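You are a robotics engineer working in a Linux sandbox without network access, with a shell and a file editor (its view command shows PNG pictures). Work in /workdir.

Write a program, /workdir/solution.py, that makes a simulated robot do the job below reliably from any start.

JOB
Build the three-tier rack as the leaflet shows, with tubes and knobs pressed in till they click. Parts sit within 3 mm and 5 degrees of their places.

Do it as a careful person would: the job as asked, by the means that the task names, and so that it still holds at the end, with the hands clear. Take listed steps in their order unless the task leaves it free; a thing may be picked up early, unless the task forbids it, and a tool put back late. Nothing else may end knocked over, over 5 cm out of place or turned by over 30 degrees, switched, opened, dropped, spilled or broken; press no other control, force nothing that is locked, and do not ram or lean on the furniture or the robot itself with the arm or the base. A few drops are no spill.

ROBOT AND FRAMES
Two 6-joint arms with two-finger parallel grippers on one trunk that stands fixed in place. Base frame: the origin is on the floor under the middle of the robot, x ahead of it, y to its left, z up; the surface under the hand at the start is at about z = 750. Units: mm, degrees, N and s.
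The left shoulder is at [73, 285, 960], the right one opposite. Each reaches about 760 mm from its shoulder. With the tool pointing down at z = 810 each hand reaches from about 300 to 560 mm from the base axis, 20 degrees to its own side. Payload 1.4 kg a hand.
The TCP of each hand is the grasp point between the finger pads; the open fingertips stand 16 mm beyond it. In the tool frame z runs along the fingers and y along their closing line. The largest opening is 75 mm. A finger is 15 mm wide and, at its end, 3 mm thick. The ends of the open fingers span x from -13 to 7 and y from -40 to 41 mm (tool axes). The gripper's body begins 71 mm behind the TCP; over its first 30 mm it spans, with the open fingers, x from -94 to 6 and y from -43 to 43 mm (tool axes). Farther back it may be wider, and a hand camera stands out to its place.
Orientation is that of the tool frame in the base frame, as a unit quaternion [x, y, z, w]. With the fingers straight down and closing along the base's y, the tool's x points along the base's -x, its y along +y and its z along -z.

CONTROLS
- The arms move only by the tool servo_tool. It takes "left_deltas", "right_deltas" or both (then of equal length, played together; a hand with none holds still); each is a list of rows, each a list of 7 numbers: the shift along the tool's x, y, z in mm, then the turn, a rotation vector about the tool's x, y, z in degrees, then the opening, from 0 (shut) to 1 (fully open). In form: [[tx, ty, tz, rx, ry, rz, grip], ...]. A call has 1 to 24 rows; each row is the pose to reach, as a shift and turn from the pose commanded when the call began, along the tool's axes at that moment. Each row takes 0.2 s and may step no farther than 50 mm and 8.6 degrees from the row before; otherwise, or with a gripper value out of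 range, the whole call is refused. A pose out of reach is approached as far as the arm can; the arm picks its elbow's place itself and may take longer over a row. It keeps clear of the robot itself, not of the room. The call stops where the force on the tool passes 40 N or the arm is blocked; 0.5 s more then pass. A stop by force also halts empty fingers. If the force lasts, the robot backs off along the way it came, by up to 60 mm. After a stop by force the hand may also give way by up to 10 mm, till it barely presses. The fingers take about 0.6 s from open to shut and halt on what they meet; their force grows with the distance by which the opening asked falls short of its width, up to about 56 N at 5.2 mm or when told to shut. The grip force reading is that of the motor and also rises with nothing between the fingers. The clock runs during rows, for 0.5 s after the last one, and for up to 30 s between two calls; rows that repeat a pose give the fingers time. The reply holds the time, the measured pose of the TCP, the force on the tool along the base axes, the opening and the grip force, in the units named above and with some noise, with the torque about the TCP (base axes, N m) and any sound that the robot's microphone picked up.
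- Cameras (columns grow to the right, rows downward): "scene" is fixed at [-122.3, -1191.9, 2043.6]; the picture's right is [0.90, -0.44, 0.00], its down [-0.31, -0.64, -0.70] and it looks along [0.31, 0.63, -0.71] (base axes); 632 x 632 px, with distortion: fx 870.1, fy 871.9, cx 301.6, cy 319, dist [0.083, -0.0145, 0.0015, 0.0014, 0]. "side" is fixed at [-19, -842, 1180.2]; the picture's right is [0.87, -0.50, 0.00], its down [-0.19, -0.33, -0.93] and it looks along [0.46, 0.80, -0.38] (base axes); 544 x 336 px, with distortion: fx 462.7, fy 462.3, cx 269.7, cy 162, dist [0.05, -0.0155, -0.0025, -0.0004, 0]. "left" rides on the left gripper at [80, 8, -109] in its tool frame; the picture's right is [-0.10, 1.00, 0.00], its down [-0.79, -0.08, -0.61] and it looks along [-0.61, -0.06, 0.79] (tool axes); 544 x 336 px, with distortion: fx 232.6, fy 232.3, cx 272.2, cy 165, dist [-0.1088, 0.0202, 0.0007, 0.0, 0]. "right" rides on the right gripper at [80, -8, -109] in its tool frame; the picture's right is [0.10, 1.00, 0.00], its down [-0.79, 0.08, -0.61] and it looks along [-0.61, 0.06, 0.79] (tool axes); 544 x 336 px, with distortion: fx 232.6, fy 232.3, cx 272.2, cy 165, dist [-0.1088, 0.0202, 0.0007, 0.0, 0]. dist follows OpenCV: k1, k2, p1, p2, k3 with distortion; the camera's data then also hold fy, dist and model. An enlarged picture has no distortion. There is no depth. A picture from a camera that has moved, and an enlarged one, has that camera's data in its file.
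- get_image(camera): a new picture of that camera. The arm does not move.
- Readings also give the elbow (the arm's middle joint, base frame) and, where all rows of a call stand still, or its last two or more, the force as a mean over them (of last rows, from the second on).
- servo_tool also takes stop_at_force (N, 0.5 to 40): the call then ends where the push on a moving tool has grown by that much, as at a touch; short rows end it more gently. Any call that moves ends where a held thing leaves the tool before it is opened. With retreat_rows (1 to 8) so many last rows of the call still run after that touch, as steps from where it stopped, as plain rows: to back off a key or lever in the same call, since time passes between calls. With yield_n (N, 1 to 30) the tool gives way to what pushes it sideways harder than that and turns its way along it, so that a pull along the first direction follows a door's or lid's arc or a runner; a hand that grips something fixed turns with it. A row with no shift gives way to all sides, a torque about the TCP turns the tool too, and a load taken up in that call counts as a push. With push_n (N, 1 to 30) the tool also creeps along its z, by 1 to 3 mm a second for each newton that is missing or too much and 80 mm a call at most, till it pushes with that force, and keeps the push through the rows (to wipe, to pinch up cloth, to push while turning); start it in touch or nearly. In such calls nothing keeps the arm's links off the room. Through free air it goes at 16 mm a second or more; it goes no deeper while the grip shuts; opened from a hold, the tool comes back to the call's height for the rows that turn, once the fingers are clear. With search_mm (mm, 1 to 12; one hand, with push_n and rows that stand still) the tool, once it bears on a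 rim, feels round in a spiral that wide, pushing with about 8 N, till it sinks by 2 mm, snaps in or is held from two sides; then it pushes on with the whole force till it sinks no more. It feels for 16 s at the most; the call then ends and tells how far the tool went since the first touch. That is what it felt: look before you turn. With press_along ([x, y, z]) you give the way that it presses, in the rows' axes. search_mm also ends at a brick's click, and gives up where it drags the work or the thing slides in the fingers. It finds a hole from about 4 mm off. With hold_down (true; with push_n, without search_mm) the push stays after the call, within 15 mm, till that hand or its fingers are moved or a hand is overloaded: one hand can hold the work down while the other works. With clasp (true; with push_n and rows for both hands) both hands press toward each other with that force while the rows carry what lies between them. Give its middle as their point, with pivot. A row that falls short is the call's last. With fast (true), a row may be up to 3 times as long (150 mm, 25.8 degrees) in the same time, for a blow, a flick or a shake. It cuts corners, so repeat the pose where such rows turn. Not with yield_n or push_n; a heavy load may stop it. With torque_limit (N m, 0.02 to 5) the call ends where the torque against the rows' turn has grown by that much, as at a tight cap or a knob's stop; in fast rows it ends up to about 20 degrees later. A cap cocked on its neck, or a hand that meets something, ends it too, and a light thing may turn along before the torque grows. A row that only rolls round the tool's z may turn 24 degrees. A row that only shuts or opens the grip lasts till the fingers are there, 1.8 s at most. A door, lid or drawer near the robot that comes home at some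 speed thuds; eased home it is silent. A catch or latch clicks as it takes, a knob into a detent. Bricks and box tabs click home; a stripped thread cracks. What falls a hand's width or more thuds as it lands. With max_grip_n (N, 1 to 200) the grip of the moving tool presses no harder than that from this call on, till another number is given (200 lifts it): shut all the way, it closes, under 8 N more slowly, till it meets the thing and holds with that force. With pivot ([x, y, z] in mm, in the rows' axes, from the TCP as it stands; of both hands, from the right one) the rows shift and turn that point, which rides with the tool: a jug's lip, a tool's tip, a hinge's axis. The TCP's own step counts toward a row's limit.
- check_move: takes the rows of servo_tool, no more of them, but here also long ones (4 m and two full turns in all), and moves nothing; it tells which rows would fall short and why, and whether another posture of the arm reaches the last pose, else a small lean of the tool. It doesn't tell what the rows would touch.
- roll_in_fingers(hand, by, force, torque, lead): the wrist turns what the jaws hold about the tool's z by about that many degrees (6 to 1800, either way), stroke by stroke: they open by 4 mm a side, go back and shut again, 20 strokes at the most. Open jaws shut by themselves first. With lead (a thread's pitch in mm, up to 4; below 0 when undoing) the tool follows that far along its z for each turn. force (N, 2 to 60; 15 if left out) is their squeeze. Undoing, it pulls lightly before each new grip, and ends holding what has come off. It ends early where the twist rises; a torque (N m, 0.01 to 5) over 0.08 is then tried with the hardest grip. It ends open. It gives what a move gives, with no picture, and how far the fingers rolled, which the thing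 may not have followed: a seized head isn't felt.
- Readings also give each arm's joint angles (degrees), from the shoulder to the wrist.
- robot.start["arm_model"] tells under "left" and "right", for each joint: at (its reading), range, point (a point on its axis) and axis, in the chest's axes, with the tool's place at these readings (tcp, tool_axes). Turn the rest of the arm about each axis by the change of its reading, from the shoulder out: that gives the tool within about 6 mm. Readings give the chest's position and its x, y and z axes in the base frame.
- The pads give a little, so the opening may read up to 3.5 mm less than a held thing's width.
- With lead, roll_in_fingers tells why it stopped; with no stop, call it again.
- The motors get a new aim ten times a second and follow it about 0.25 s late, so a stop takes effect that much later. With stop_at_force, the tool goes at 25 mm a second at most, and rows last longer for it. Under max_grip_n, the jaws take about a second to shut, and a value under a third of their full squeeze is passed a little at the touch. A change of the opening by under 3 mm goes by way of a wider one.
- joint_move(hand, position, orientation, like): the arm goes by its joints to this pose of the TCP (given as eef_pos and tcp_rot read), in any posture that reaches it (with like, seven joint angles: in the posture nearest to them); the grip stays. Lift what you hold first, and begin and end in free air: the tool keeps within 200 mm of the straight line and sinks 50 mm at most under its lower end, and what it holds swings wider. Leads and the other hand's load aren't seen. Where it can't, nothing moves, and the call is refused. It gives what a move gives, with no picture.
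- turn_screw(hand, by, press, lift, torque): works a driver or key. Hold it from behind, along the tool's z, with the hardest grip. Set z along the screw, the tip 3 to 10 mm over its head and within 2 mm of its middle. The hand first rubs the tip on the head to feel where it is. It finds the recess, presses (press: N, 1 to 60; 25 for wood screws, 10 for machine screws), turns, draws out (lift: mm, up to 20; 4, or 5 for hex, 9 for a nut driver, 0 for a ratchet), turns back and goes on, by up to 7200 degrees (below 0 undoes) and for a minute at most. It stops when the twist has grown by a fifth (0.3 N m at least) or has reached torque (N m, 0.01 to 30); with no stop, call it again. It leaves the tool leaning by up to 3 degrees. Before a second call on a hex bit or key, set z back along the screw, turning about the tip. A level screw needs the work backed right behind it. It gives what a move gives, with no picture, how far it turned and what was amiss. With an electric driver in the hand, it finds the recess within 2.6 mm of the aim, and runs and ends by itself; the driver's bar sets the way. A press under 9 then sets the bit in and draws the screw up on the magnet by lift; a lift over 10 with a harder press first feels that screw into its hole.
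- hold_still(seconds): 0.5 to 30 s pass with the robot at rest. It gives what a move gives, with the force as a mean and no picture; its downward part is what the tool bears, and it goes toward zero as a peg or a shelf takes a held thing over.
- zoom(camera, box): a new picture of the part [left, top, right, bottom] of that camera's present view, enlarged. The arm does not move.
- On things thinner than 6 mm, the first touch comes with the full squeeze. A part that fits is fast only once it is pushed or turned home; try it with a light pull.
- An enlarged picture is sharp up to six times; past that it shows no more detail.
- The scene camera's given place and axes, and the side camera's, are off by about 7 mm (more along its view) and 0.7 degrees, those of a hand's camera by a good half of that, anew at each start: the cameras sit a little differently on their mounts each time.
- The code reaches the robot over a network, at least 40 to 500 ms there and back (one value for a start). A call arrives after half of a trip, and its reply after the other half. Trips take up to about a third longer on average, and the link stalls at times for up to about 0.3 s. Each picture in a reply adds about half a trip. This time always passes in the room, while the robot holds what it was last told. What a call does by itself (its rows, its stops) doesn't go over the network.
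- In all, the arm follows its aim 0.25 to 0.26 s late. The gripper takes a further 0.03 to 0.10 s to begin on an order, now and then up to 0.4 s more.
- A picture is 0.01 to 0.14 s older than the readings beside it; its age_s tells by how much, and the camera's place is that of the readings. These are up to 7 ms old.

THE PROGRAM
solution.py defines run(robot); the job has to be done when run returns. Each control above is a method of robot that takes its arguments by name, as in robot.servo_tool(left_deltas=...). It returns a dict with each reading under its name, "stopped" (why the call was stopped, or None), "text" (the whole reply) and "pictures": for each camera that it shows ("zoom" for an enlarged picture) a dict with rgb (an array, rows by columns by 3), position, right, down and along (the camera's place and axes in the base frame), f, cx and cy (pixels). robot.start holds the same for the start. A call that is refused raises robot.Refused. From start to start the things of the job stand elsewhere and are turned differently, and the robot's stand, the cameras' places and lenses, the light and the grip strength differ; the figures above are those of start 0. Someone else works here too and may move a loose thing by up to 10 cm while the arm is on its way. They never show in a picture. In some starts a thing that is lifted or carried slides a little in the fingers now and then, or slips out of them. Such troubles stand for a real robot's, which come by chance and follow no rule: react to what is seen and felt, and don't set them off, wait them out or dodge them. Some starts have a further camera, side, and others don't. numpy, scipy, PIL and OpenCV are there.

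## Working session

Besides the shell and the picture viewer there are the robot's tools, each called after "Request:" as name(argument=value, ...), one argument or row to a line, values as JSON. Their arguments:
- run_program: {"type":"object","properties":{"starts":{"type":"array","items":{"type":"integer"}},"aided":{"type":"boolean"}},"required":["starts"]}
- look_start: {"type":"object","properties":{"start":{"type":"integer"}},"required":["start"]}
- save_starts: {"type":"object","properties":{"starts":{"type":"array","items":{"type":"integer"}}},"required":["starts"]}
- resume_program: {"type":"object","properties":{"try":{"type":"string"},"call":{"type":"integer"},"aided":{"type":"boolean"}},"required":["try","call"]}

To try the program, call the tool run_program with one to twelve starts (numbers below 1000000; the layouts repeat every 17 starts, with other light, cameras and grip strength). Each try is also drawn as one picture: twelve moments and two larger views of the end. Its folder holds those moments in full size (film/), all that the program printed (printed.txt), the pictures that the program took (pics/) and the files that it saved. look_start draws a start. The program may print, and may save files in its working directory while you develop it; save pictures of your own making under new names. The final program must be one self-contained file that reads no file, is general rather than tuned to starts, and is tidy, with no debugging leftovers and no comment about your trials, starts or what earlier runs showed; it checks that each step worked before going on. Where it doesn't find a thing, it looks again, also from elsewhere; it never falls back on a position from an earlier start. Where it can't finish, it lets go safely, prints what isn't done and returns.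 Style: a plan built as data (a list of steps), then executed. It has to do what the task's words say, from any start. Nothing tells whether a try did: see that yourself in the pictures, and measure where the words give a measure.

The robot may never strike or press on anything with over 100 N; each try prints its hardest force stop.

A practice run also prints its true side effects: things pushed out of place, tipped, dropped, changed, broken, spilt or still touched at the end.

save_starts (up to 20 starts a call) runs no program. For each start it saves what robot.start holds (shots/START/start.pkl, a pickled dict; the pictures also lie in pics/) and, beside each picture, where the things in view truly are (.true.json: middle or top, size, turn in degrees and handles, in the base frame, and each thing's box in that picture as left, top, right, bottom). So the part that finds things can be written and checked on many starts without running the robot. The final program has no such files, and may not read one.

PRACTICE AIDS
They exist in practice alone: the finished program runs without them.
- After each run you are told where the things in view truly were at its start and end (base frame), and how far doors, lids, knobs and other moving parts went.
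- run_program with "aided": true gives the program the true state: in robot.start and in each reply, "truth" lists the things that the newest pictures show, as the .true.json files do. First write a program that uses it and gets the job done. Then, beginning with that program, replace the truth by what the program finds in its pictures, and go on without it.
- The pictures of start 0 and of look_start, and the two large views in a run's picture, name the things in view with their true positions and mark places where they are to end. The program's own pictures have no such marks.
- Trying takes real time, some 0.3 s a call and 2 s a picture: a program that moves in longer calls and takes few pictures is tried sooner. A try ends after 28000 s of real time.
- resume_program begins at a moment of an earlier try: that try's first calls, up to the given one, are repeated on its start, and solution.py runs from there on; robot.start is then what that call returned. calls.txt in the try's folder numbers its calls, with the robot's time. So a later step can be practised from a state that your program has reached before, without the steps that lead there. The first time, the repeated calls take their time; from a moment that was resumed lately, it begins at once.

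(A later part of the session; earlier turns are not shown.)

```bash
cd /workdir && cat src/c_tkinds.py src/d_vision.py
```

```text
# ---------------------------------------------------------------- the kinds of part, how to grasp them, and the plan

Colour = namedtuple("Colour", "tint leeway shade")      # log(red / green), log(blue / green); lightness against the table
Grasp = namedtuple("Grasp", "pose width opening cost")  # the tool in the part's frame; the part's width; opening to come with
Step = namedtuple("Step", "leaflet kind tier")

LEANS = (12, 22, 30, 37, 44)
TIER = TRAY_HEIGHT + TUBE_LENGTH
TABLE_COLOUR = Colour((0, 0), (0.13, 0.15), (0.5, 9))


def pinch(point, heading, lean, width, opening, reach=8.0, cost=0.0):
    """A grasp that has this point of the part between the pads, so far beyond the TCP."""
    pose = move(*point) @ pointing(heading, lean) @ move(z=-reach)
    return Grasp(pose, width, opening, cost + ((lean - 22) / 16) ** 2)


def tray_grasps():
    walls = [((73.5 * s, y, -20), 90) for s in (1, -1) for y in (0, 14, -14)]
    walls += [((x, 53.5 * s, -20), 0) for s in (1, -1) for x in (32, -32, 50, -50)]
    return [pinch(point, heading + turn, lean, 3, 24, cost=(math.hypot(*point[:2]) - 60) / 40 + abs(point[1] * heading) / 2500)
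            for point, heading in walls for turn in (0, 180) for lean in LEANS]


def divider_grasps():
    return [pinch((0, 0, 31), heading, lean, 4, 22) for heading in (90, -90) for lean in LEANS]


def tube_grasps():
    return [pinch((0, 0, 54), heading, lean, 14, 34, reach=3) for heading in range(0, 360, 20) for lean in LEANS]


def knob_grasps():
    return [pinch((0, 0, 10), heading, lean, 18, opening, cost=(36 - opening) / 8)
            for heading in range(0, 360, 20) for lean in LEANS for opening in (36, 28)]


def cup_grasps():
    walls = [((-18.75, 0, 31), 90), ((-6, 21.75, 31), 0), ((-6, -21.75, 31), 0)]
    return [pinch(point, heading + turn, lean, 2.5, 20) for point, heading in walls for turn in (0, 180) for lean in LEANS]


class Kind:
    """What is known of one kind of part.

    period: the turn about its z after which it looks the same (0 if round).
    stand: the height of its origin over what it stands on.
    seats: its places in the frame of its tier's tray.
    entry, depth, leeway: the points that enter first, how far they go in, and how far off they may be in x and y.
    """

    def __init__(self, name, shape, colour, count, grasps, period, stand, weight, seats, entry, depth, leeway,
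                 clicks=False, cell=5, shortlist=700, wobble=1.0, aside=0.0):
        self.name, self.shape, self.colour, self.count, self.grasps = name, shape, colour, count, grasps
        self.period, self.stand, self.weight, self.seats = period, stand, weight, seats
        self.entry, self.depth, self.leeway, self.clicks = np.array(entry, float), depth, np.array(leeway), clicks
        self.cell, self.shortlist, self.wobble, self.aside = cell, shortlist, wobble, aside

    def twins(self):
        """The turns about its z that leave it the same."""
        return [rz(angle) for angle in range(0, 360, self.period or 15)]

    def standing(self):
        step = int(np.clip(600 / self.shape.radius, 6, 15))
        return [move(z=self.stand) @ rz(angle) for angle in range(0, self.period or 1, step)]


def tray_kind(name, colour, feet=False):
    return Kind(name, tray_shape(feet), colour, 1, tray_grasps(), 180, TRAY_HEIGHT + FOOT_HEIGHT * feet, 1.0,
                [move(z=TIER)], [(*post, -TRAY_HEIGHT) for post in POSTS], PIN_LENGTH, (1.3, 1.3), cell=7, shortlist=350,
                wobble=2.5)


GREEN = tray_kind("green tray", Colour((-0.28, -0.17), (0.2, 0.16), (0.2, 9)), feet=True)
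PINK = tray_kind("pink tray", Colour((0.52, 0.14), (0.3, 0.16), (0.2, 9)))
CREAM = tray_kind("cream tray", Colour((0.04, -0.2), (0.09, 0.14), (0.4, 9)))
TRAYS = [GREEN, PINK, CREAM]
DIVIDER = Kind("divider", divider_shape(), Colour((0.22, -1.3), (0.2, 0.65), (0.2, 9)), 3, divider_grasps(), 180, 0.0, 0.2,
               [move(z=3 - TRAY_HEIGHT)], [(0, 49, 0), (0, -49, 0)], 31.6, (0.7, 1.8), cell=4)
TUBE = Kind("tube", tube_shape(), Colour((0, 0), (0.14, 0.16), (0.55, 9)), 8, tube_grasps(), 0, STUB_LENGTH + 4, 0.2,
            [move(*post) for post in POSTS], [(0, 0, -STUB_LENGTH)], STUB_LENGTH, (1.0, 1.0), True, 4, 30000)
KNOB = Kind("knob", knob_shape(), Colour((-0.02, 0.05), (0.16, 0.2), (0.1, 0.75)), 4, knob_grasps(), 0, STUB_LENGTH, 0.1,
            [move(*post) for post in POSTS], [(0, 0, -STUB_LENGTH)], STUB_LENGTH, (1.0, 1.0), True, 3, 30000)
CUP = Kind("cup", cup_shape(), Colour((-0.45, 0.38), (0.35, 0.28), (0.05, 9)), 2, cup_grasps(), 360, 0.0, 0.25,
           [rz(angle) @ move(-96.2, 0, -45.3) for angle in (0, 180)], [(26.6, 16, 33.2), (26.6, -16, 33.2)], 12.1, (1.0, 1.5),
           cell=4, shortlist=300, wobble=6.0, aside=24.0)
KINDS = [*TRAYS, CUP, DIVIDER, TUBE, KNOB]

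PLAN = [
    Step(1, GREEN, 0),
    Step(2, DIVIDER, 0), *[Step(2, TUBE, 0)] * 4,
    Step(3, PINK, 0),
    Step(4, DIVIDER, 1), *[Step(4, TUBE, 1)] * 4,
    Step(5, CREAM, 1),
    Step(6, DIVIDER, 2), *[Step(6, KNOB, 2)] * 4,
    *[Step(7, CUP, 2)] * 2,
]   # tier counts the tray that the part goes onto


# ---------------------------------------------------------------- seeing

class Node:
    """A pose relative to a parent (None is the base frame), with its uncertainty.

    drift is the uncertainty added before each look, for what may have happened since the last one.
    """

    def __init__(self, pose, cov, drift=0.0, parent=None):
        self.pose, self.cov, self.drift, self.parent = pose, cov, drift, parent

    def world(self):
        return self.parent.world() @ self.pose if self.parent else self.pose

    def lineage(self):
        return [self] + (self.parent.lineage() if self.parent else [])


def sigmoid(x):
    return 0.5 + 0.5 * np.tanh(x / 2)


class Lens:
    def __init__(self, picture):
        self.size = np.array(picture["rgb"].shape[1::-1])
        self.focal = np.array([picture["f"], picture.get("fy", picture["f"])], np.float32)
        self.centre = np.array([picture["cx"], picture["cy"]], np.float32)
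        self.distortion = picture.get("dist")

    def pixels(self, points):
        """Where points given in the camera's frame appear."""
        xy = points[..., :2] / np.maximum(points[..., 2:], 1)
        if self.distortion is not None:
            k1, k2, p1, p2 = (float(k) for k in self.distortion[:4])
            x, y = xy[..., 0], xy[..., 1]
            r2 = np.minimum(x * x + y * y, 3)
            gain = 1 + r2 * (k1 + k2 * r2) + 2 * (p1 * y + p2 * x)
            xy = np.stack([x * gain + p2 * r2, y * gain + p1 * r2], -1)
        return xy * self.focal + self.centre

    def covers(self, pixels, border=3):
        return ((pixels > border) & (pixels < self.size - 1 - border)).all(-1)


class View:
    """A picture with the hand that took it, the camera's place on that hand and the grippers in sight."""

    def __init__(self, picture, hand, mount, grippers=(), cast=None):
        self.lens, self.hand, self.mount, self.grippers = Lens(picture), hand, mount, list(grippers)
        self.image = cv2.GaussianBlur(picture["rgb"].astype(np.float32), (0, 0), 0.7)
        self.light = self.image.mean(2)
        self.ambient = cv2.GaussianBlur(self.light, (0, 0), 6) + 20
        logs = np.log(self.image + 6)
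        tint = logs[..., ::2] - logs[..., 1:2]
        self.cast = self.commonest_tint(tint) if cast is None else cast
        self.tint = tint - self.cast
        grey = self.light[(norm(self.tint) < 0.1) & (self.light > 0.3 * np.percentile(self.light, 98))]
        self.grey = np.percentile(grey if len(grey) > 500 else self.light, 65)
        self.contours = None

    def commonest_tint(self, tint):
        """The colour cast: most of the bright and pale pixels belong to the grey table."""
        pale = tint[::3, ::3][self.light[::3, ::3] > np.median(self.light)]
        counts, a, b = np.histogram2d(*pale.T, bins=40, range=[(-0.3, 0.3)] * 2)
        i, j = np.unravel_index(cv2.GaussianBlur(counts, (0, 0), 2).argmax(), counts.shape)
        return np.array([a[i:i + 2].mean(), b[j:j + 2].mean()], np.float32)

    def pose(self):
        return self.hand.pose @ self.mount

    def project(self, points):
        return self.lens.pixels(apply(inv(self.pose()), points))

    def likeness(self, colour):
        """For each pixel, from 0 to 1, how much it looks like this colour."""
        match = sigmoid(6 * (1 - norm((self.tint - np.float32(colour.tint)) / np.float32(colour.leeway))))
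        shade = self.light / self.grey
        return match * sigmoid((shade - colour.shade[0]) / 0.05) * sigmoid((colour.shade[1] - shade) / 0.05)

    def slopes(self, pixels, normals, reach):
        """Edge contrast along each normal, in whole pixels from -reach to reach."""
        steps = np.arange(-reach - 0.5, reach + 1, dtype=np.float32)[None, :, None]
        line = (pixels[:, None] + steps * normals[:, None]).astype(np.float32)
        across = (normals[:, None, ::-1] * [1.2, -1.2]).astype(np.float32)
        colours = sum(sample(self.image, line + k * across) for k in (-1, 0, 1)) / 3
        change = np.diff(colours, axis=1)
        shade = change.mean(2)
        tint = change - shade[..., None]
        return np.sqrt(shade ** 2 + 3 * (tint ** 2).sum(2)) / sample(self.ambient, line[:, 1:])

    def contour_maps(self):
        """For eight directions, how near each pixel is to an edge with that normal."""
        if self.contours is None:
            dx, dy = (cv2.Sobel(self.image, -1, *order) / (8 * self.ambient[..., None]) for order in ((1, 0), (0, 1)))
            slopes = []
            for k in range(8):
                change = dx * math.cos(k * math.pi / 8) + dy * math.sin(k * math.pi / 8)
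                shade = change.mean(2)
                slopes.append(np.sqrt(shade ** 2 + 3 * ((change - shade[..., None]) ** 2).sum(2)))
            knee = max(0.025, 3 * float(np.median(slopes[0])))
            clean = [np.maximum(slopes[k] - 1.3 * slopes[k - 4], 0) for k in range(8)]
            self.contours = np.array([cv2.GaussianBlur(cv2.dilate(s / (s + knee), np.ones((3, 3))), (0, 0), 1)
                                      for s in clean])
        return self.contours

    def clear_of_grippers(self):
        mask = np.ones(self.light.shape, np.uint8)
        for solid, pose in self.grippers:
            corners = apply(inv(self.pose()) @ pose, solid.corners)
            outline = np.linspace(corners[:, None], corners[None], 5).reshape(-1, 3)
            outline = outline[outline[:, 2] > 0.45 * norm(outline)]
            if len(outline) > 2:
                cv2.fillConvexPoly(mask, cv2.convexHull(self.lens.pixels(outline).astype(np.int32)), 0)
        return cv2.erode(mask, np.ones((5, 5))).astype(np.float32)


def sample(image, pixels):
    return cv2.remap(image, pixels[..., 0], pixels[..., 1], cv2.INTER_LINEAR, borderMode=cv2.BORDER_REPLICATE)


def hidden(points, eye, solids, slack=0.35):
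    """Which points have one of the solids between them and the eye."""
    result = np.zeros(len(points), bool)
    rays = eye - points
    for solid, pose in solids:
        towards = apply(pose, solid.middle) - points
        share = np.clip((towards * rays).sum(1) / (rays * rays).sum(1), 0, 1)
        near = np.flatnonzero((norm(towards - share[:, None] * rays) < solid.radius + 1) & ~result)
        if len(near):
            planes = solid.planes @ inv(pose)
            height = points[near] @ planes[:, :3].T + planes[:, 3] + slack
            rate = rays[near] @ planes[:, :3].T + 1e-9
            cut = -height / rate
            result[near] = np.where(rate > 0, cut, 1).min(1) > np.where(rate < 0, cut, 0).max(1)
    return result


def solids_of(parts):
    return [(solid, pose) for part in parts for pose in [part.world()] for solid in part.shape.solids]


class Trace:
    """The edges of one part in one view: where they should be, and the contrast around them."""

    def __init__(self, view, part, others):
        self.view, self.part = view, part
        pose, eye = part.world(), view.pose()[:3, 3]
        points, tangents = part.shape.edges(apply(inv(pose), eye))
        world = apply(pose, points)
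        keep = np.flatnonzero(view.lens.covers(view.project(world)) & (world[:, 2] > part.sunk_to))
        keep = keep[~hidden(world[keep], eye, solids_of([part]))]
        keep = keep[~hidden(world[keep], eye, others)]
        keep = keep[~hidden(world[keep], eye, view.grippers, -1.0)]
        self.points, self.tangents = points[keep], tangents[keep]

    def linearise(self, nodes):
        """Find the pixels, the normals and how far the edges move along them as each node is nudged."""
        view, pose = self.view, self.part.world()
        world = apply(pose, self.points)
        self.pixels = view.project(world)
        motion = np.stack([view.project(world + 0.1 * axis) - self.pixels for axis in np.eye(3)], 1) / 0.1
        run = np.einsum("ni,nij->nj", self.tangents @ pose[:3, :3].T, motion)
        self.normals = run[:, ::-1] * [-1, 1] / (norm(run)[:, None] + 1e-9)
        pull = np.einsum("nij,nj->ni", motion, self.normals)
        self.scale = float(np.median(norm(pull)))
        self.rows = np.zeros((len(world), 6 * len(nodes)))
        for node, sign in [(node, 1) for node in self.part.lineage()] + [(view.hand, -1)]:
            axes = node.parent.world()[:3, :3] if node.parent else np.eye(3)
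            turn = np.cross(world - node.world()[:3, 3], pull) * RAD
            at = 6 * nodes.index(node)
            self.rows[:, at:at + 6] += sign * np.hstack([pull @ axes, turn @ axes])

    def measure(self, reach):
        self.reach = reach
        slope = self.view.slopes(self.pixels, self.normals, reach)
        knee = max(0.012, 2.5 * float(np.percentile(slope, 35)))
        before, here, after = slope[:, :-2], slope[:, 1:-1], slope[:, 2:]
        peak = (here >= before) & (here > after)
        self.strength = np.where(peak, here ** 2 / (here ** 2 + knee ** 2), 0)
        self.pull = np.where(peak, self.strength * here ** 0.25, 0)
        self.places = np.arange(1 - reach, reach) + 0.5 * (before - after) / np.where(peak, before - 2 * here + after, -1e9)

    def match(self, expected, window):
        """The most likely edge near the expected place of each point: (place, strength)."""
        best = (self.pull * np.exp(-0.5 * ((self.places - expected[:, None]) / window) ** 2)).argmax(1)
        rows = np.arange(len(best))
        return self.places[rows, best], self.strength[rows, best]

    def window(self, mm):
        return max(mm * self.scale, 0.6 + 0.5 * mm)


def best_shift(traces, sigma, rank):
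    """The shift of the whole outline that puts most of it on edges (or the runner-up, by rank)."""
    reach = traces[0].reach
    every = max(1, sum(len(t.points) for t in traces) // 160)
    normals = np.vstack([t.normals[::every] for t in traces]).astype(np.float32)
    blur = max(1.0, 0.7 * traces[0].scale)
    strength = cv2.GaussianBlur(np.vstack([t.strength[::every] for t in traces]), (int(3 * blur) * 2 + 1, 1), blur)
    steps = np.arange(2 - reach, reach - 1, max(1.0, 0.5 * blur), dtype=np.float32)
    shifts = np.stack(np.meshgrid(steps, steps), -1).reshape(-1, 2)
    shifts = shifts[norm(shifts) < reach - 2]
    columns = np.rint(shifts @ normals.T).astype(int) + reach - 1
    score = strength[np.arange(len(normals)), columns].mean(1) * (1 - 0.03 * (norm(shifts) / sigma) ** 2)
    for _ in range(rank):
        score[norm(shifts - shifts[score.argmax()]) < 4 * blur] = -np.inf
    return shifts[score.argmax()]


class Fit:
    """Moves parts, what carries them and the cameras' hands till the outlines lie on the pictures' edges."""
    PASSES = ((3.0, 2.2), (2.2, 1.5, 1.0), (1.0, 0.7, 0.5))

    def __init__(self, views, parts, scenery=(), rank=0):
        self.views, self.parts, self.scenery = views, parts, [*parts, *(p for p in scenery if p not in parts)]
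        self.nodes = list(dict.fromkeys([n for p in parts for n in p.lineage()] + [v.hand for v in views]))
        self.before = [(node.pose, node.cov) for node in self.nodes]
        self.prior = np.zeros((6 * len(self.nodes),) * 2)
        for i, node in enumerate(self.nodes):
            self.prior[6 * i:6 * i + 6, 6 * i:6 * i + 6] = node.cov + node.drift
        self.information = np.linalg.inv(self.prior)
        self.posterior = self.prior
        self.trace()
        self.search(rank)
        for number, windows in enumerate(self.PASSES):
            if number:
                self.trace()
            self.refine(windows)
        self.judge()

    def trace(self):
        traces = [Trace(view, part, solids_of(p for p in self.scenery if p is not part))
                  for view in self.views for part in self.parts]
        self.traces = [trace for trace in traces if len(trace.points) >= 8]
        for trace in self.traces:
            trace.linearise(self.nodes)

    def moved(self):
        return np.concatenate([offset(node.pose, pose) for node, (pose, _) in zip(self.nodes, self.before)])

    def solve(self, findings, moved):
        """One least-squares step for findings given as (trace, places, weights)."""
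        hessian, gradient = self.information.copy(), -self.information @ moved
        for trace, places, weights in findings:
            weighted = trace.rows.T * (weights * min(1, 50 / len(places)) / max(0.5, 0.35 * trace.scale) ** 2)
            hessian += weighted @ trace.rows
            gradient += weighted @ places
        self.posterior = np.linalg.inv(hessian)
        return self.posterior @ gradient

    def take(self, step):
        for node, change in zip(self.nodes, step.reshape(-1, 6)):
            node.pose = nudge(node.pose, change)

    def search(self, rank):
        """Slide each rigid group of outlines over its picture, as far as its uncertainty allows."""
        groups, findings = {}, []
        for trace in self.traces:
            groups.setdefault((trace.view, trace.part.lineage()[-1]), []).append(trace)
        for traces in groups.values():
            sigma = max(np.percentile(np.sqrt(((t.rows @ self.prior) * t.rows).sum(1)), 80) for t in traces)
            for trace in traces:
                trace.measure(int(np.clip(3 * sigma, 4, 80)) + 2)
            shift = best_shift(traces, sigma, rank)
            findings += [(t, t.normals @ shift, np.full(len(t.points), 0.03)) for t in traces]
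        self.take(self.solve(findings, self.moved()))
        for trace in self.traces:
            trace.linearise(self.nodes)

    def refine(self, windows):
        moved = self.moved()
        step = np.zeros(len(moved))
        for trace in self.traces:
            trace.measure(int(2.5 * trace.window(windows[0])) + 3)
        for mm in np.repeat(windows, 2):
            findings = []
            for trace in self.traces:
                expected, window = trace.rows @ step, trace.window(mm)
                places, strength = trace.match(expected, window)
                findings.append((trace, places, strength / (1 + ((places - expected) / window) ** 2 / 2) ** 2))
            step = self.solve(findings, moved)
        self.take(step)
        self.step = step

    def judge(self):
        """Give each part the share of its outline that was found, in the view where that is least."""
        self.quality = dict.fromkeys(self.parts, 0.0)
        self.shares = {}
        for trace in self.traces:
            expected, window = trace.rows @ self.step, trace.window(0.6)
            places, strength = trace.match(expected, window / 2)
            self.shares[trace.view, trace.part] = (float((strength * (np.abs(places - expected) < window)).sum()), len(places))
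        for part in self.parts:
            found = [share for (_, p), share in self.shares.items() if p is part]
            self.quality[part] = sum(f for f, _ in found) / (4 + sum(n for _, n in found))
        for i, node in enumerate(self.nodes):
            node.cov = self.posterior[6 * i:6 * i + 6, 6 * i:6 * i + 6]

    def undo(self):
        for node, (pose, cov) in zip(self.nodes, self.before):
            node.pose, node.cov = pose, cov


def colour_share(view, part):
    """How much of the part's area in the picture has the part's colour."""
    points = apply(part.world(), part.shape.inside)
    pixels = view.project(points)
    seen = view.lens.covers(pixels) & (points[:, 2] > part.sunk_to) & ~hidden(points, view.pose()[:3, 3], view.grippers, -1)
    if seen.sum() < 4:
        return 0.0
    return float(sample(view.likeness(part.kind.colour), pixels[seen][None].astype(np.float32)).mean())


def sightings(view, kind, postures, places, count):
    """The best matches (score, pose) for a kind of part, tried in each posture at each place (x, y, z)."""
    shape, camera = kind.shape, view.pose()
    clear = view.clear_of_grippers()
    colour, contours = view.likeness(kind.colour) * clear, view.contour_maps()
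    to_camera = camera[:3, :3].astype(np.float32)

    def spots(places, points):
        local = ((places - camera[:3, 3]) @ to_camera).astype(np.float32)[:, None] + (points @ to_camera).astype(np.float32)
        pixels = view.lens.pixels(local)
        x, y = np.clip(np.rint(pixels), 0, view.lens.size - 1).astype(int).transpose(2, 0, 1)
        return y, x, clear[y, x] * view.lens.covers(pixels)

    def colour_score(places, posture):
        y, x, seen = spots(places, apply(posture, shape.inside))
        return (colour[y, x] * seen).sum(1) / np.maximum(seen.sum(1), 0.7 * len(shape.inside))

    places = places[spots(places, apply(postures[0], shape.middle)[None])[2][:, 0] > 0]
    likely = np.max([colour_score(places, p) for p in postures[::max(1, len(postures) // 3)]], 0)
    order = np.argsort(-likely)[:kind.shortlist]
    places = places[order[likely[order] > 0.25]]
    scores = np.zeros((len(places), len(postures)))
    tiles = np.unique(places[:, :2] // 120, axis=0, return_inverse=True)[1]
    for tile, (k, posture) in itertools.product(np.unique(tiles), enumerate(postures)):
        here = places[tiles == tile]
        pose = move(*here.mean(0)) @ posture
        points, tangents = shape.edges(apply(inv(pose), camera[:3, 3]))
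        points, tangents = (a[::max(1, len(a) // 200)] for a in (points, tangents))
        keep = ~hidden(apply(pose, points), camera[:3, 3], [(solid, pose) for solid in shape.solids])
        points, tangents = points[keep], tangents[keep]
        run = view.project(apply(pose, points + tangents)) - view.project(apply(pose, points))
        bins = np.rint(np.arctan2(run[:, 0], -run[:, 1]) * 8 / math.pi).astype(int) % 8
        y, x, seen = spots(here, apply(posture, points))
        edges = (contours[bins, y, x] * seen).sum(1) / np.maximum(seen.sum(1), 0.7 * len(points))
        scores[tiles == tile, k] = edges * np.sqrt(colour_score(here, posture))
    found = []
    while len(found) < count and len(places) and scores.max() > 0.1:
        i, k = np.unravel_index(scores.argmax(), scores.shape)
        found.append((scores[i, k], move(*places[i]) @ postures[k]))
        close = norm(places - places[i]) < max(16, 0.3 * shape.radius)
        alike = [angle_between(p[:3, 0], postures[k][:3, 0]) < 25 for p in postures]
        scores[np.ix_(close, alike)] = 0
    return found
```

```bash
cd /workdir && cat src/e_arm.py src/f_room.py
```

```text
# ---------------------------------------------------------------- moving an arm

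FULL_OPENING = 75.0
STIFFNESS = np.array([80, 80, 80, 10, 10, 10.0])          # N m / rad
FRICTION_LAG = np.array([0.27, 0.7, 0.4, 0.5, 0.43, 0.33])  # degrees by which a moving joint trails its command
RUN_UP = np.array([1.0, 1.5, 1.2, 1.4, 1.4, 1.4])
JOINT_DOUBT = spread(0.2, 0.1, 0.1, 0.15, 0.15, 0.15)
BIAS_DOUBT = np.array([0.7, 0.7, 0.7, 2.5, 2.5, 2.5])


def camera_pose(picture):
    left, _, right = np.linalg.svd(np.array([picture["right"], picture["down"], picture["along"]]).T)
    return make_pose(left @ right, picture["position"])


class Slipped(Trouble):
    """The hand no longer holds its part."""


class Arm:
    """One arm. Joint angles and poses are the true ones; bias is what the readings lack."""

    def __init__(self, robot, name):
        self.robot, self.name, self.side = robot, name, 1 if name == "left" else -1
        self.bias, self.calibrated = np.zeros(6), False
        self.correction = np.eye(4)             # what the last look found amiss in this posture
        self.way, self.trim = np.ones(6), np.zeros(6)
        self.hand, self.held, self.heard = Node(np.eye(4), None), None, False
        self.grip, self.cast = FULL_OPENING, None
        picture = robot.start["pictures"].get(name) or robot.get_image(camera=name)["pictures"][name]
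        self.lens = Lens(picture)
        self.read(robot.start)
        self.nominal_mount = self.mount = inv(self.hand.pose) @ camera_pose(picture)
        self.aim, self.command = self.q, None

    # ---- readings

    def read(self, reply):
        """Take the joint angles from a reply; its pose of the tool makes them finer."""
        angles = np.delete(np.array(reply[self.name + "_joint angles"], float), 2)
        pose = make_pose(Rotation.from_quat(reply[self.name + "_tcp_rot"]).as_matrix(), reply[self.name + "_eef_pos"])
        rates = jacobian(self.side, angles)
        weighted = rates.T / np.array([0.1, 0.1, 0.1, 0.05, 0.05, 0.05]) ** 2
        error = offset(pose, forward(self.side, angles))
        self.opening = float(reply[self.name + "_opening"])
        self.note(angles + np.linalg.solve(weighted @ rates + np.eye(6) / 0.035 ** 2, weighted @ error))

    def note(self, reading):
        self.reading, self.q = reading, reading + self.bias
        rates = jacobian(self.side, self.q)
        doubt = JOINT_DOUBT if self.calibrated else spread(*BIAS_DOUBT)
        self.hand.pose = self.pose_at(self.q)
        self.hand.cov = rates @ doubt @ rates.T + spread(0.5, 0.5, 0.5, 0.1, 0.1, 0.1)

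    def pose_at(self, q):
        return self.correction @ forward(self.side, q)

    def joints(self, pose):
        q = inverse(self.side, inv(self.correction) @ pose)
        if q is None or joint_room(q - self.bias) < -12 or joint_room(np.r_[q[:2], 90, q[3:]] - self.bias) < 0:
            raise Trouble(f"the {self.name} hand cannot reach that far")
        return q

    def trust_look(self):
        self.correction = self.hand.pose @ inv(forward(self.side, self.q))

    def forget_look(self):
        self.correction, self.trim = np.eye(4), np.zeros(6)
        self.note(self.reading)

    def solids(self):
        return [(solid, self.hand.pose @ pose) for solid, pose in gripper_solids(self.opening)]

    def photograph(self, points=None):
        """A picture of the whole view, or enlarged on these points."""
        if points is None:
            picture = self.robot.get_image(camera=self.name)["pictures"][self.name]
        else:
            size = self.lens.size
            pixels = np.clip(self.lens.pixels(apply(inv(self.hand.pose @ self.mount), points)), 0, size)
            half = size / 2 * np.clip((np.ptp(pixels, axis=0) / size).max(), 1 / 5.5, 0.9)
            middle = np.clip((pixels.min(0) + pixels.max(0)) / 2, half, size - half)
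            frame = [int(round(v)) for v in (*(middle - half), *(middle + half))]
            picture = self.robot.zoom(camera=self.name, box=frame)["pictures"]["zoom"]
        reading = inverse(self.side, camera_pose(picture) @ inv(self.nominal_mount))
        self.note(self.reading if reading is None else reading)
        return picture

    # ---- commands

    def take_command(self):
        """Give the arm an absolute command where it stands, so that the next rows start from a known pose."""
        self.command, self.aim = self.reading, self.q
        pose = forward(self.side, self.command)
        self.read(self.robot.joint_move(hand=self.name, position=pose[:3, 3].tolist(),
                                        orientation=Rotation.from_matrix(pose[:3, :3]).as_quat().tolist(),
                                        like=np.insert(self.command, 2, 0).tolist()))

    def give(self, q, force, point):
        """How far the joints give when the tool exerts this force at this point."""
        wrench = np.r_[force, np.cross(point - self.pose_at(q)[:3, 3], force) * RAD]
        return jacobian(self.side, q).T @ wrench / (1000 * STIFFNESS * RAD ** 2)

    def command_for(self, q):
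        command = q - self.bias + FRICTION_LAG * self.way + self.trim
        if self.held:
            middle = apply(self.pose_at(q) @ self.held.pose, self.held.shape.middle)
            command += self.give(q, self.held.kind.weight * UP, middle)
        return command

    def send(self, commands):
        """Play joint commands, one a row, as calls of servo_tool."""
        if self.command is None:
            self.take_command()
        commands = list(commands)
        while commands:
            base, rows, last = inv(forward(self.side, self.command)), [], self.command
            while commands and len(rows) < 24:
                row = offset(base @ forward(self.side, commands[0]), np.eye(4))
                step = row - (rows[-1] if rows else 0)
                if norm(row[3:]) > 120:
                    break
                if norm(step[:3]) > 48 or norm(step[3:]) > 8.2:
                    commands.insert(0, (last + commands[0]) / 2)
                else:
                    rows.append(row)
                    last = commands.pop(0)
            if not rows:
                commands.insert(0, (last + commands[0]) / 2)
                continue
            grip = min(1.0, self.grip / FULL_OPENING)
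            reply = self.robot.servo_tool(**{self.name + "_deltas": [[*row.tolist(), grip] for row in rows]})
            self.command = last
            self.read(reply)
            self.heard |= "snap" in str(reply.get("heard"))
            if reply["stopped"]:
                self.command, self.aim = None, self.q
                raise (Slipped if self.held and "left the" in reply["stopped"] else Trouble)(reply["stopped"])

    def follow(self, path, pace=40.0, hold=0):
        """Go through joint postures at about pace mm a row, easing in and out, and ahead of the joints' friction."""
        path = np.array([self.aim, *path])
        lengths = [max(norm(d[:3]) / pace, norm(d[3:]) / min(7, pace / 2), 1e-6)
                   for a, b in zip(path, path[1:]) for d in [jacobian(self.side, (a + b) / 2) @ (b - a)]]
        marks = np.r_[0, np.cumsum(lengths)]
        count = math.ceil(marks[-1]) + (2 if marks[-1] > 1.5 else 0)
        speeds = np.minimum(np.minimum(np.arange(1, count + 1) / 2, np.arange(count, 0, -1) / 3), 1)
        commands, turned_at = [], path[0].copy()
        for mark in np.cumsum(speeds) / speeds.sum() * marks[-1]:
            q = np.array([np.interp(mark, marks, column) for column in path.T])
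            turned_at = np.where((q - turned_at) * self.way > 0, q, turned_at)
            self.way = np.where((q - turned_at) * self.way < -0.12, -self.way, self.way)
            commands.append(self.command_for(q))
        self.send(commands + commands[-1:] * hold)
        self.aim = path[-1]

    def line(self, start, end):
        change = offset(end, start)
        count = math.ceil(norm(change[:3]) / 15 + 1e-6)
        return [self.joints(nudge(start, change * k / count)) for k in range(1, count + 1)]

    def slide(self, *poses, pace=12.0):
        """Go to each pose in a straight line."""
        poses = [self.pose_at(self.aim), *poses]
        self.follow([q for a, b in zip(poses, poses[1:]) for q in self.line(a, b)], pace)

    def miss(self):
        """From where the tool is to where it was sent."""
        return offset(self.pose_at(self.aim), self.hand.pose)

    def settle(self, tolerance):
        """Work off what friction and sag have left."""
        for _ in range(3):
            if norm(self.miss()[:3]) < tolerance:
                return
            error = self.aim - self.q
            off = np.abs(error) > 0.1
            same = np.sign(error) == self.way
            self.trim += np.where(off & same, error, np.where(off, 0.3 * error, 0))
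            self.way = np.where(off, np.sign(error), self.way)
            self.send([self.command_for(self.aim)] * 2)

    def run_up(self, pose, rise=12.0):
        """Come to a pose from above, each joint always from the same side, which makes friction repeat."""
        q = self.joints(pose)
        back = self.joints(move(z=rise) @ pose) - q
        back[[0, 4, 5]] = -1e-3
        start = q + np.sign(back) * np.maximum(np.abs(back), RUN_UP * min(1, rise / 12))
        self.follow([self.joints(move(z=rise / 2) @ self.pose_at(self.aim)), start, start], 14)
        self.follow([q], 5)
        self.trim += 0.7 * np.clip(self.aim - self.q, -1.5, 1.5)

    def push(self, force, point):
        """Press at a point where the tool stands, winding up each joint by just what it will give."""
        command = self.reading + self.give(self.q, force, point)
        self.send(np.linspace(self.command, command, 5)[[1, 2, 3, 4, 4]])

    def relax(self):
        """Stay where the tool is and take the force off."""
        self.aim = self.q
        if self.command is None:
            self.take_command()
        self.send(np.linspace(self.command, self.reading, 4)[1:])

    def set_grip(self, opening):
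        self.grip = opening
        if self.command is None:
            self.take_command()
        self.send([self.command] * 2)


# ---------------------------------------------------------------- keeping clear of things

HAND_SPHERES = np.array([(-44, 0, -125, 50), (-44, 0, -80, 68), (-20, 0, -40, 50), (0, 0, 0, 28), (45, 0, -135, 25),
                         (92, 0, -124, 30)], float)
TUCKED = [(240, 1000, 25), (330, 1060, 32), (330, 1130, 45), (420, 1110, 45)]   # out from the arm's base, height, lean
ROOMY = 18.0


def posture(side, inward, out, height, lean):
    """Joint angles with the tool in the arm's own plane, which is turned inward by so many degrees."""
    heading = -side * inward
    return inverse(side, move(*(arm_base(side)[:2] + out * rz(heading)[:2, 0]), height) @ pointing(heading, lean))


def arm_spheres(side, q):
    """Spheres (x, y, z, radius) round the links, and round the hand."""
    frames = chain(side, q)
    shoulder, elbow, wrist, roll = (frame[:3, 3] for frame in frames[1:5])
    centres = np.vstack([np.linspace(shoulder, elbow, 4), np.linspace(elbow, wrist, 5)[1:], roll])
    return (np.c_[centres, [55] * 7 + [60, 68]],
            np.c_[apply(frames[-1], HAND_SPHERES[:, :3]), HAND_SPHERES[:, 3]])


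def sphere_gap(some, others):
    return (norm(some[:, None, :3] - others[None, :, :3]) - some[:, None, 3] - others[None, :, 3]).min()


def solid_gap(solid, points):
    """A lower bound of the distance from each point to the solid."""
    return (points @ solid.planes[:, :3].T + solid.planes[:, 3]).max(1)


def fence_gap(points):
    """Distance to the leaflet and the furniture behind the work, and to the robot's own stand."""
    x, z = points[:, 0], points[:, 2]
    return min((0.9 * (690 + 0.5 * (z - TABLE) - x)).min(), np.maximum(x - 115, z - 1010).min())


class Room:
    """Obstacles as a cloud of points over a floor, and the spheres of an arm that stands by."""

    def __init__(self, cloud, floor, bystander=None):
        self.cloud, self.floor, self.bystander = cloud, floor, bystander

    def clearance(self, arm, q, opening, load=None):
        """The least distance of the hand from anything; load is (shape, pose in the tool frame)."""
        tool = arm.pose_at(q)
        pieces = gripper_solids(opening)
        corners = apply(tool, np.vstack([apply(pose, solid.corners) for solid, pose in pieces]))
        gaps = [40.0, fence_gap(corners), corners[:, 2].min() - self.floor]
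        links, hand = arm_spheres(arm.side, q)
        if load:
            pieces.append((load[0].bounds, load[1]))
            corners = apply(tool @ load[1], load[0].corners)
            gaps += [corners[:, 2].min() - self.floor, np.maximum(corners[:, 0] - 115, corners[:, 2] - 1010).min()]
        if self.bystander is not None:
            gaps.append(sphere_gap(np.vstack([links, hand]), self.bystander) - 10)
            if load:
                centres = apply(inv(tool @ load[1]), self.bystander[:, :3])
                gaps.append((solid_gap(load[0].bounds, centres) - self.bystander[:, 3]).min() - 10)
        local = apply(inv(tool), self.cloud)
        local = local[(local * local).sum(1) < 270 ** 2]
        for solid, pose in pieces:
            rays = local - apply(pose, solid.middle)
            near = local[(rays * rays).sum(1) < (solid.radius + 30) ** 2]
            if len(near):
                gaps.append(solid_gap(solid, apply(inv(pose), near)).min())
        tall = self.cloud[self.cloud[:, 2] > links[5:, 2].min() - 100][::3]
        if len(tall):
            gaps.append(sphere_gap(links[5:], np.c_[tall, np.zeros(len(tall))]))
        return min(gaps)

    def route(self, arm, goal, opening, load):
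        """The shortest clear way to a posture by a few raised or drawn-in ones, or None."""
        def span(a, b):
            change = jacobian(arm.side, (a + b) / 2) @ (b - a)
            return norm(change[:3]) + 2.5 * norm(change[3:])

        ends = [arm.aim, goal]
        tight = [self.clearance(arm, q, opening, load) for q in ends]

        def clear(q):
            need = min([ROOMY] + [gap - 2 + 0.15 * span(q, end) for gap, end in zip(tight, ends)])
            return self.clearance(arm, q, opening, load) >= need

        stops = []
        for q in ends:
            stops += [inverse(arm.side, move(z=rise) @ forward(arm.side, q)) for rise in (35, 80, 130)]
            stops += [np.r_[q[0], posture(arm.side, 0, *tuck)[1:4], wrist] for tuck in TUCKED for wrist in (q[4:], (90, 0))]
        stops = ends + [q for q in stops if joint_room(q) > 2 and clear(q)]
        cost = np.array([[span(a, b) + 25 for b in stops] for a in stops])
        checked = set()
        while True:
            ways = {0: (0.0, [0])}
            for _, (i, j) in itertools.product(range(4), np.argwhere(np.isfinite(cost))):
                if i in ways and ways[i][0] + cost[i, j] < ways.get(j, (np.inf,))[0]:
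                    ways[j] = (ways[i][0] + cost[i, j], ways[i][1] + [j])
            if 1 not in ways:
                return None
            way = ways[1][1]
            for i, j in set(zip(way, way[1:])) - checked:
                if all(clear(q) for q in np.linspace(stops[i], stops[j], int(cost[i, j] / 18) + 2)[1:-1]):
                    checked.add((i, j))
                else:
                    cost[i, j] = cost[j, i] = np.inf
            if set(zip(way, way[1:])) <= checked:
                return [stops[i] for i in way[1:]]


def strain(q):
    """How awkward a posture is; infinite where it can't be taken."""
    room = joint_room(q)
    if room < 5:
        return math.inf
    return ((q[4] - 90) / 40) ** 2 + (q[5] / 75) ** 2 + (max(0, 16 - room) / 9) ** 2
```

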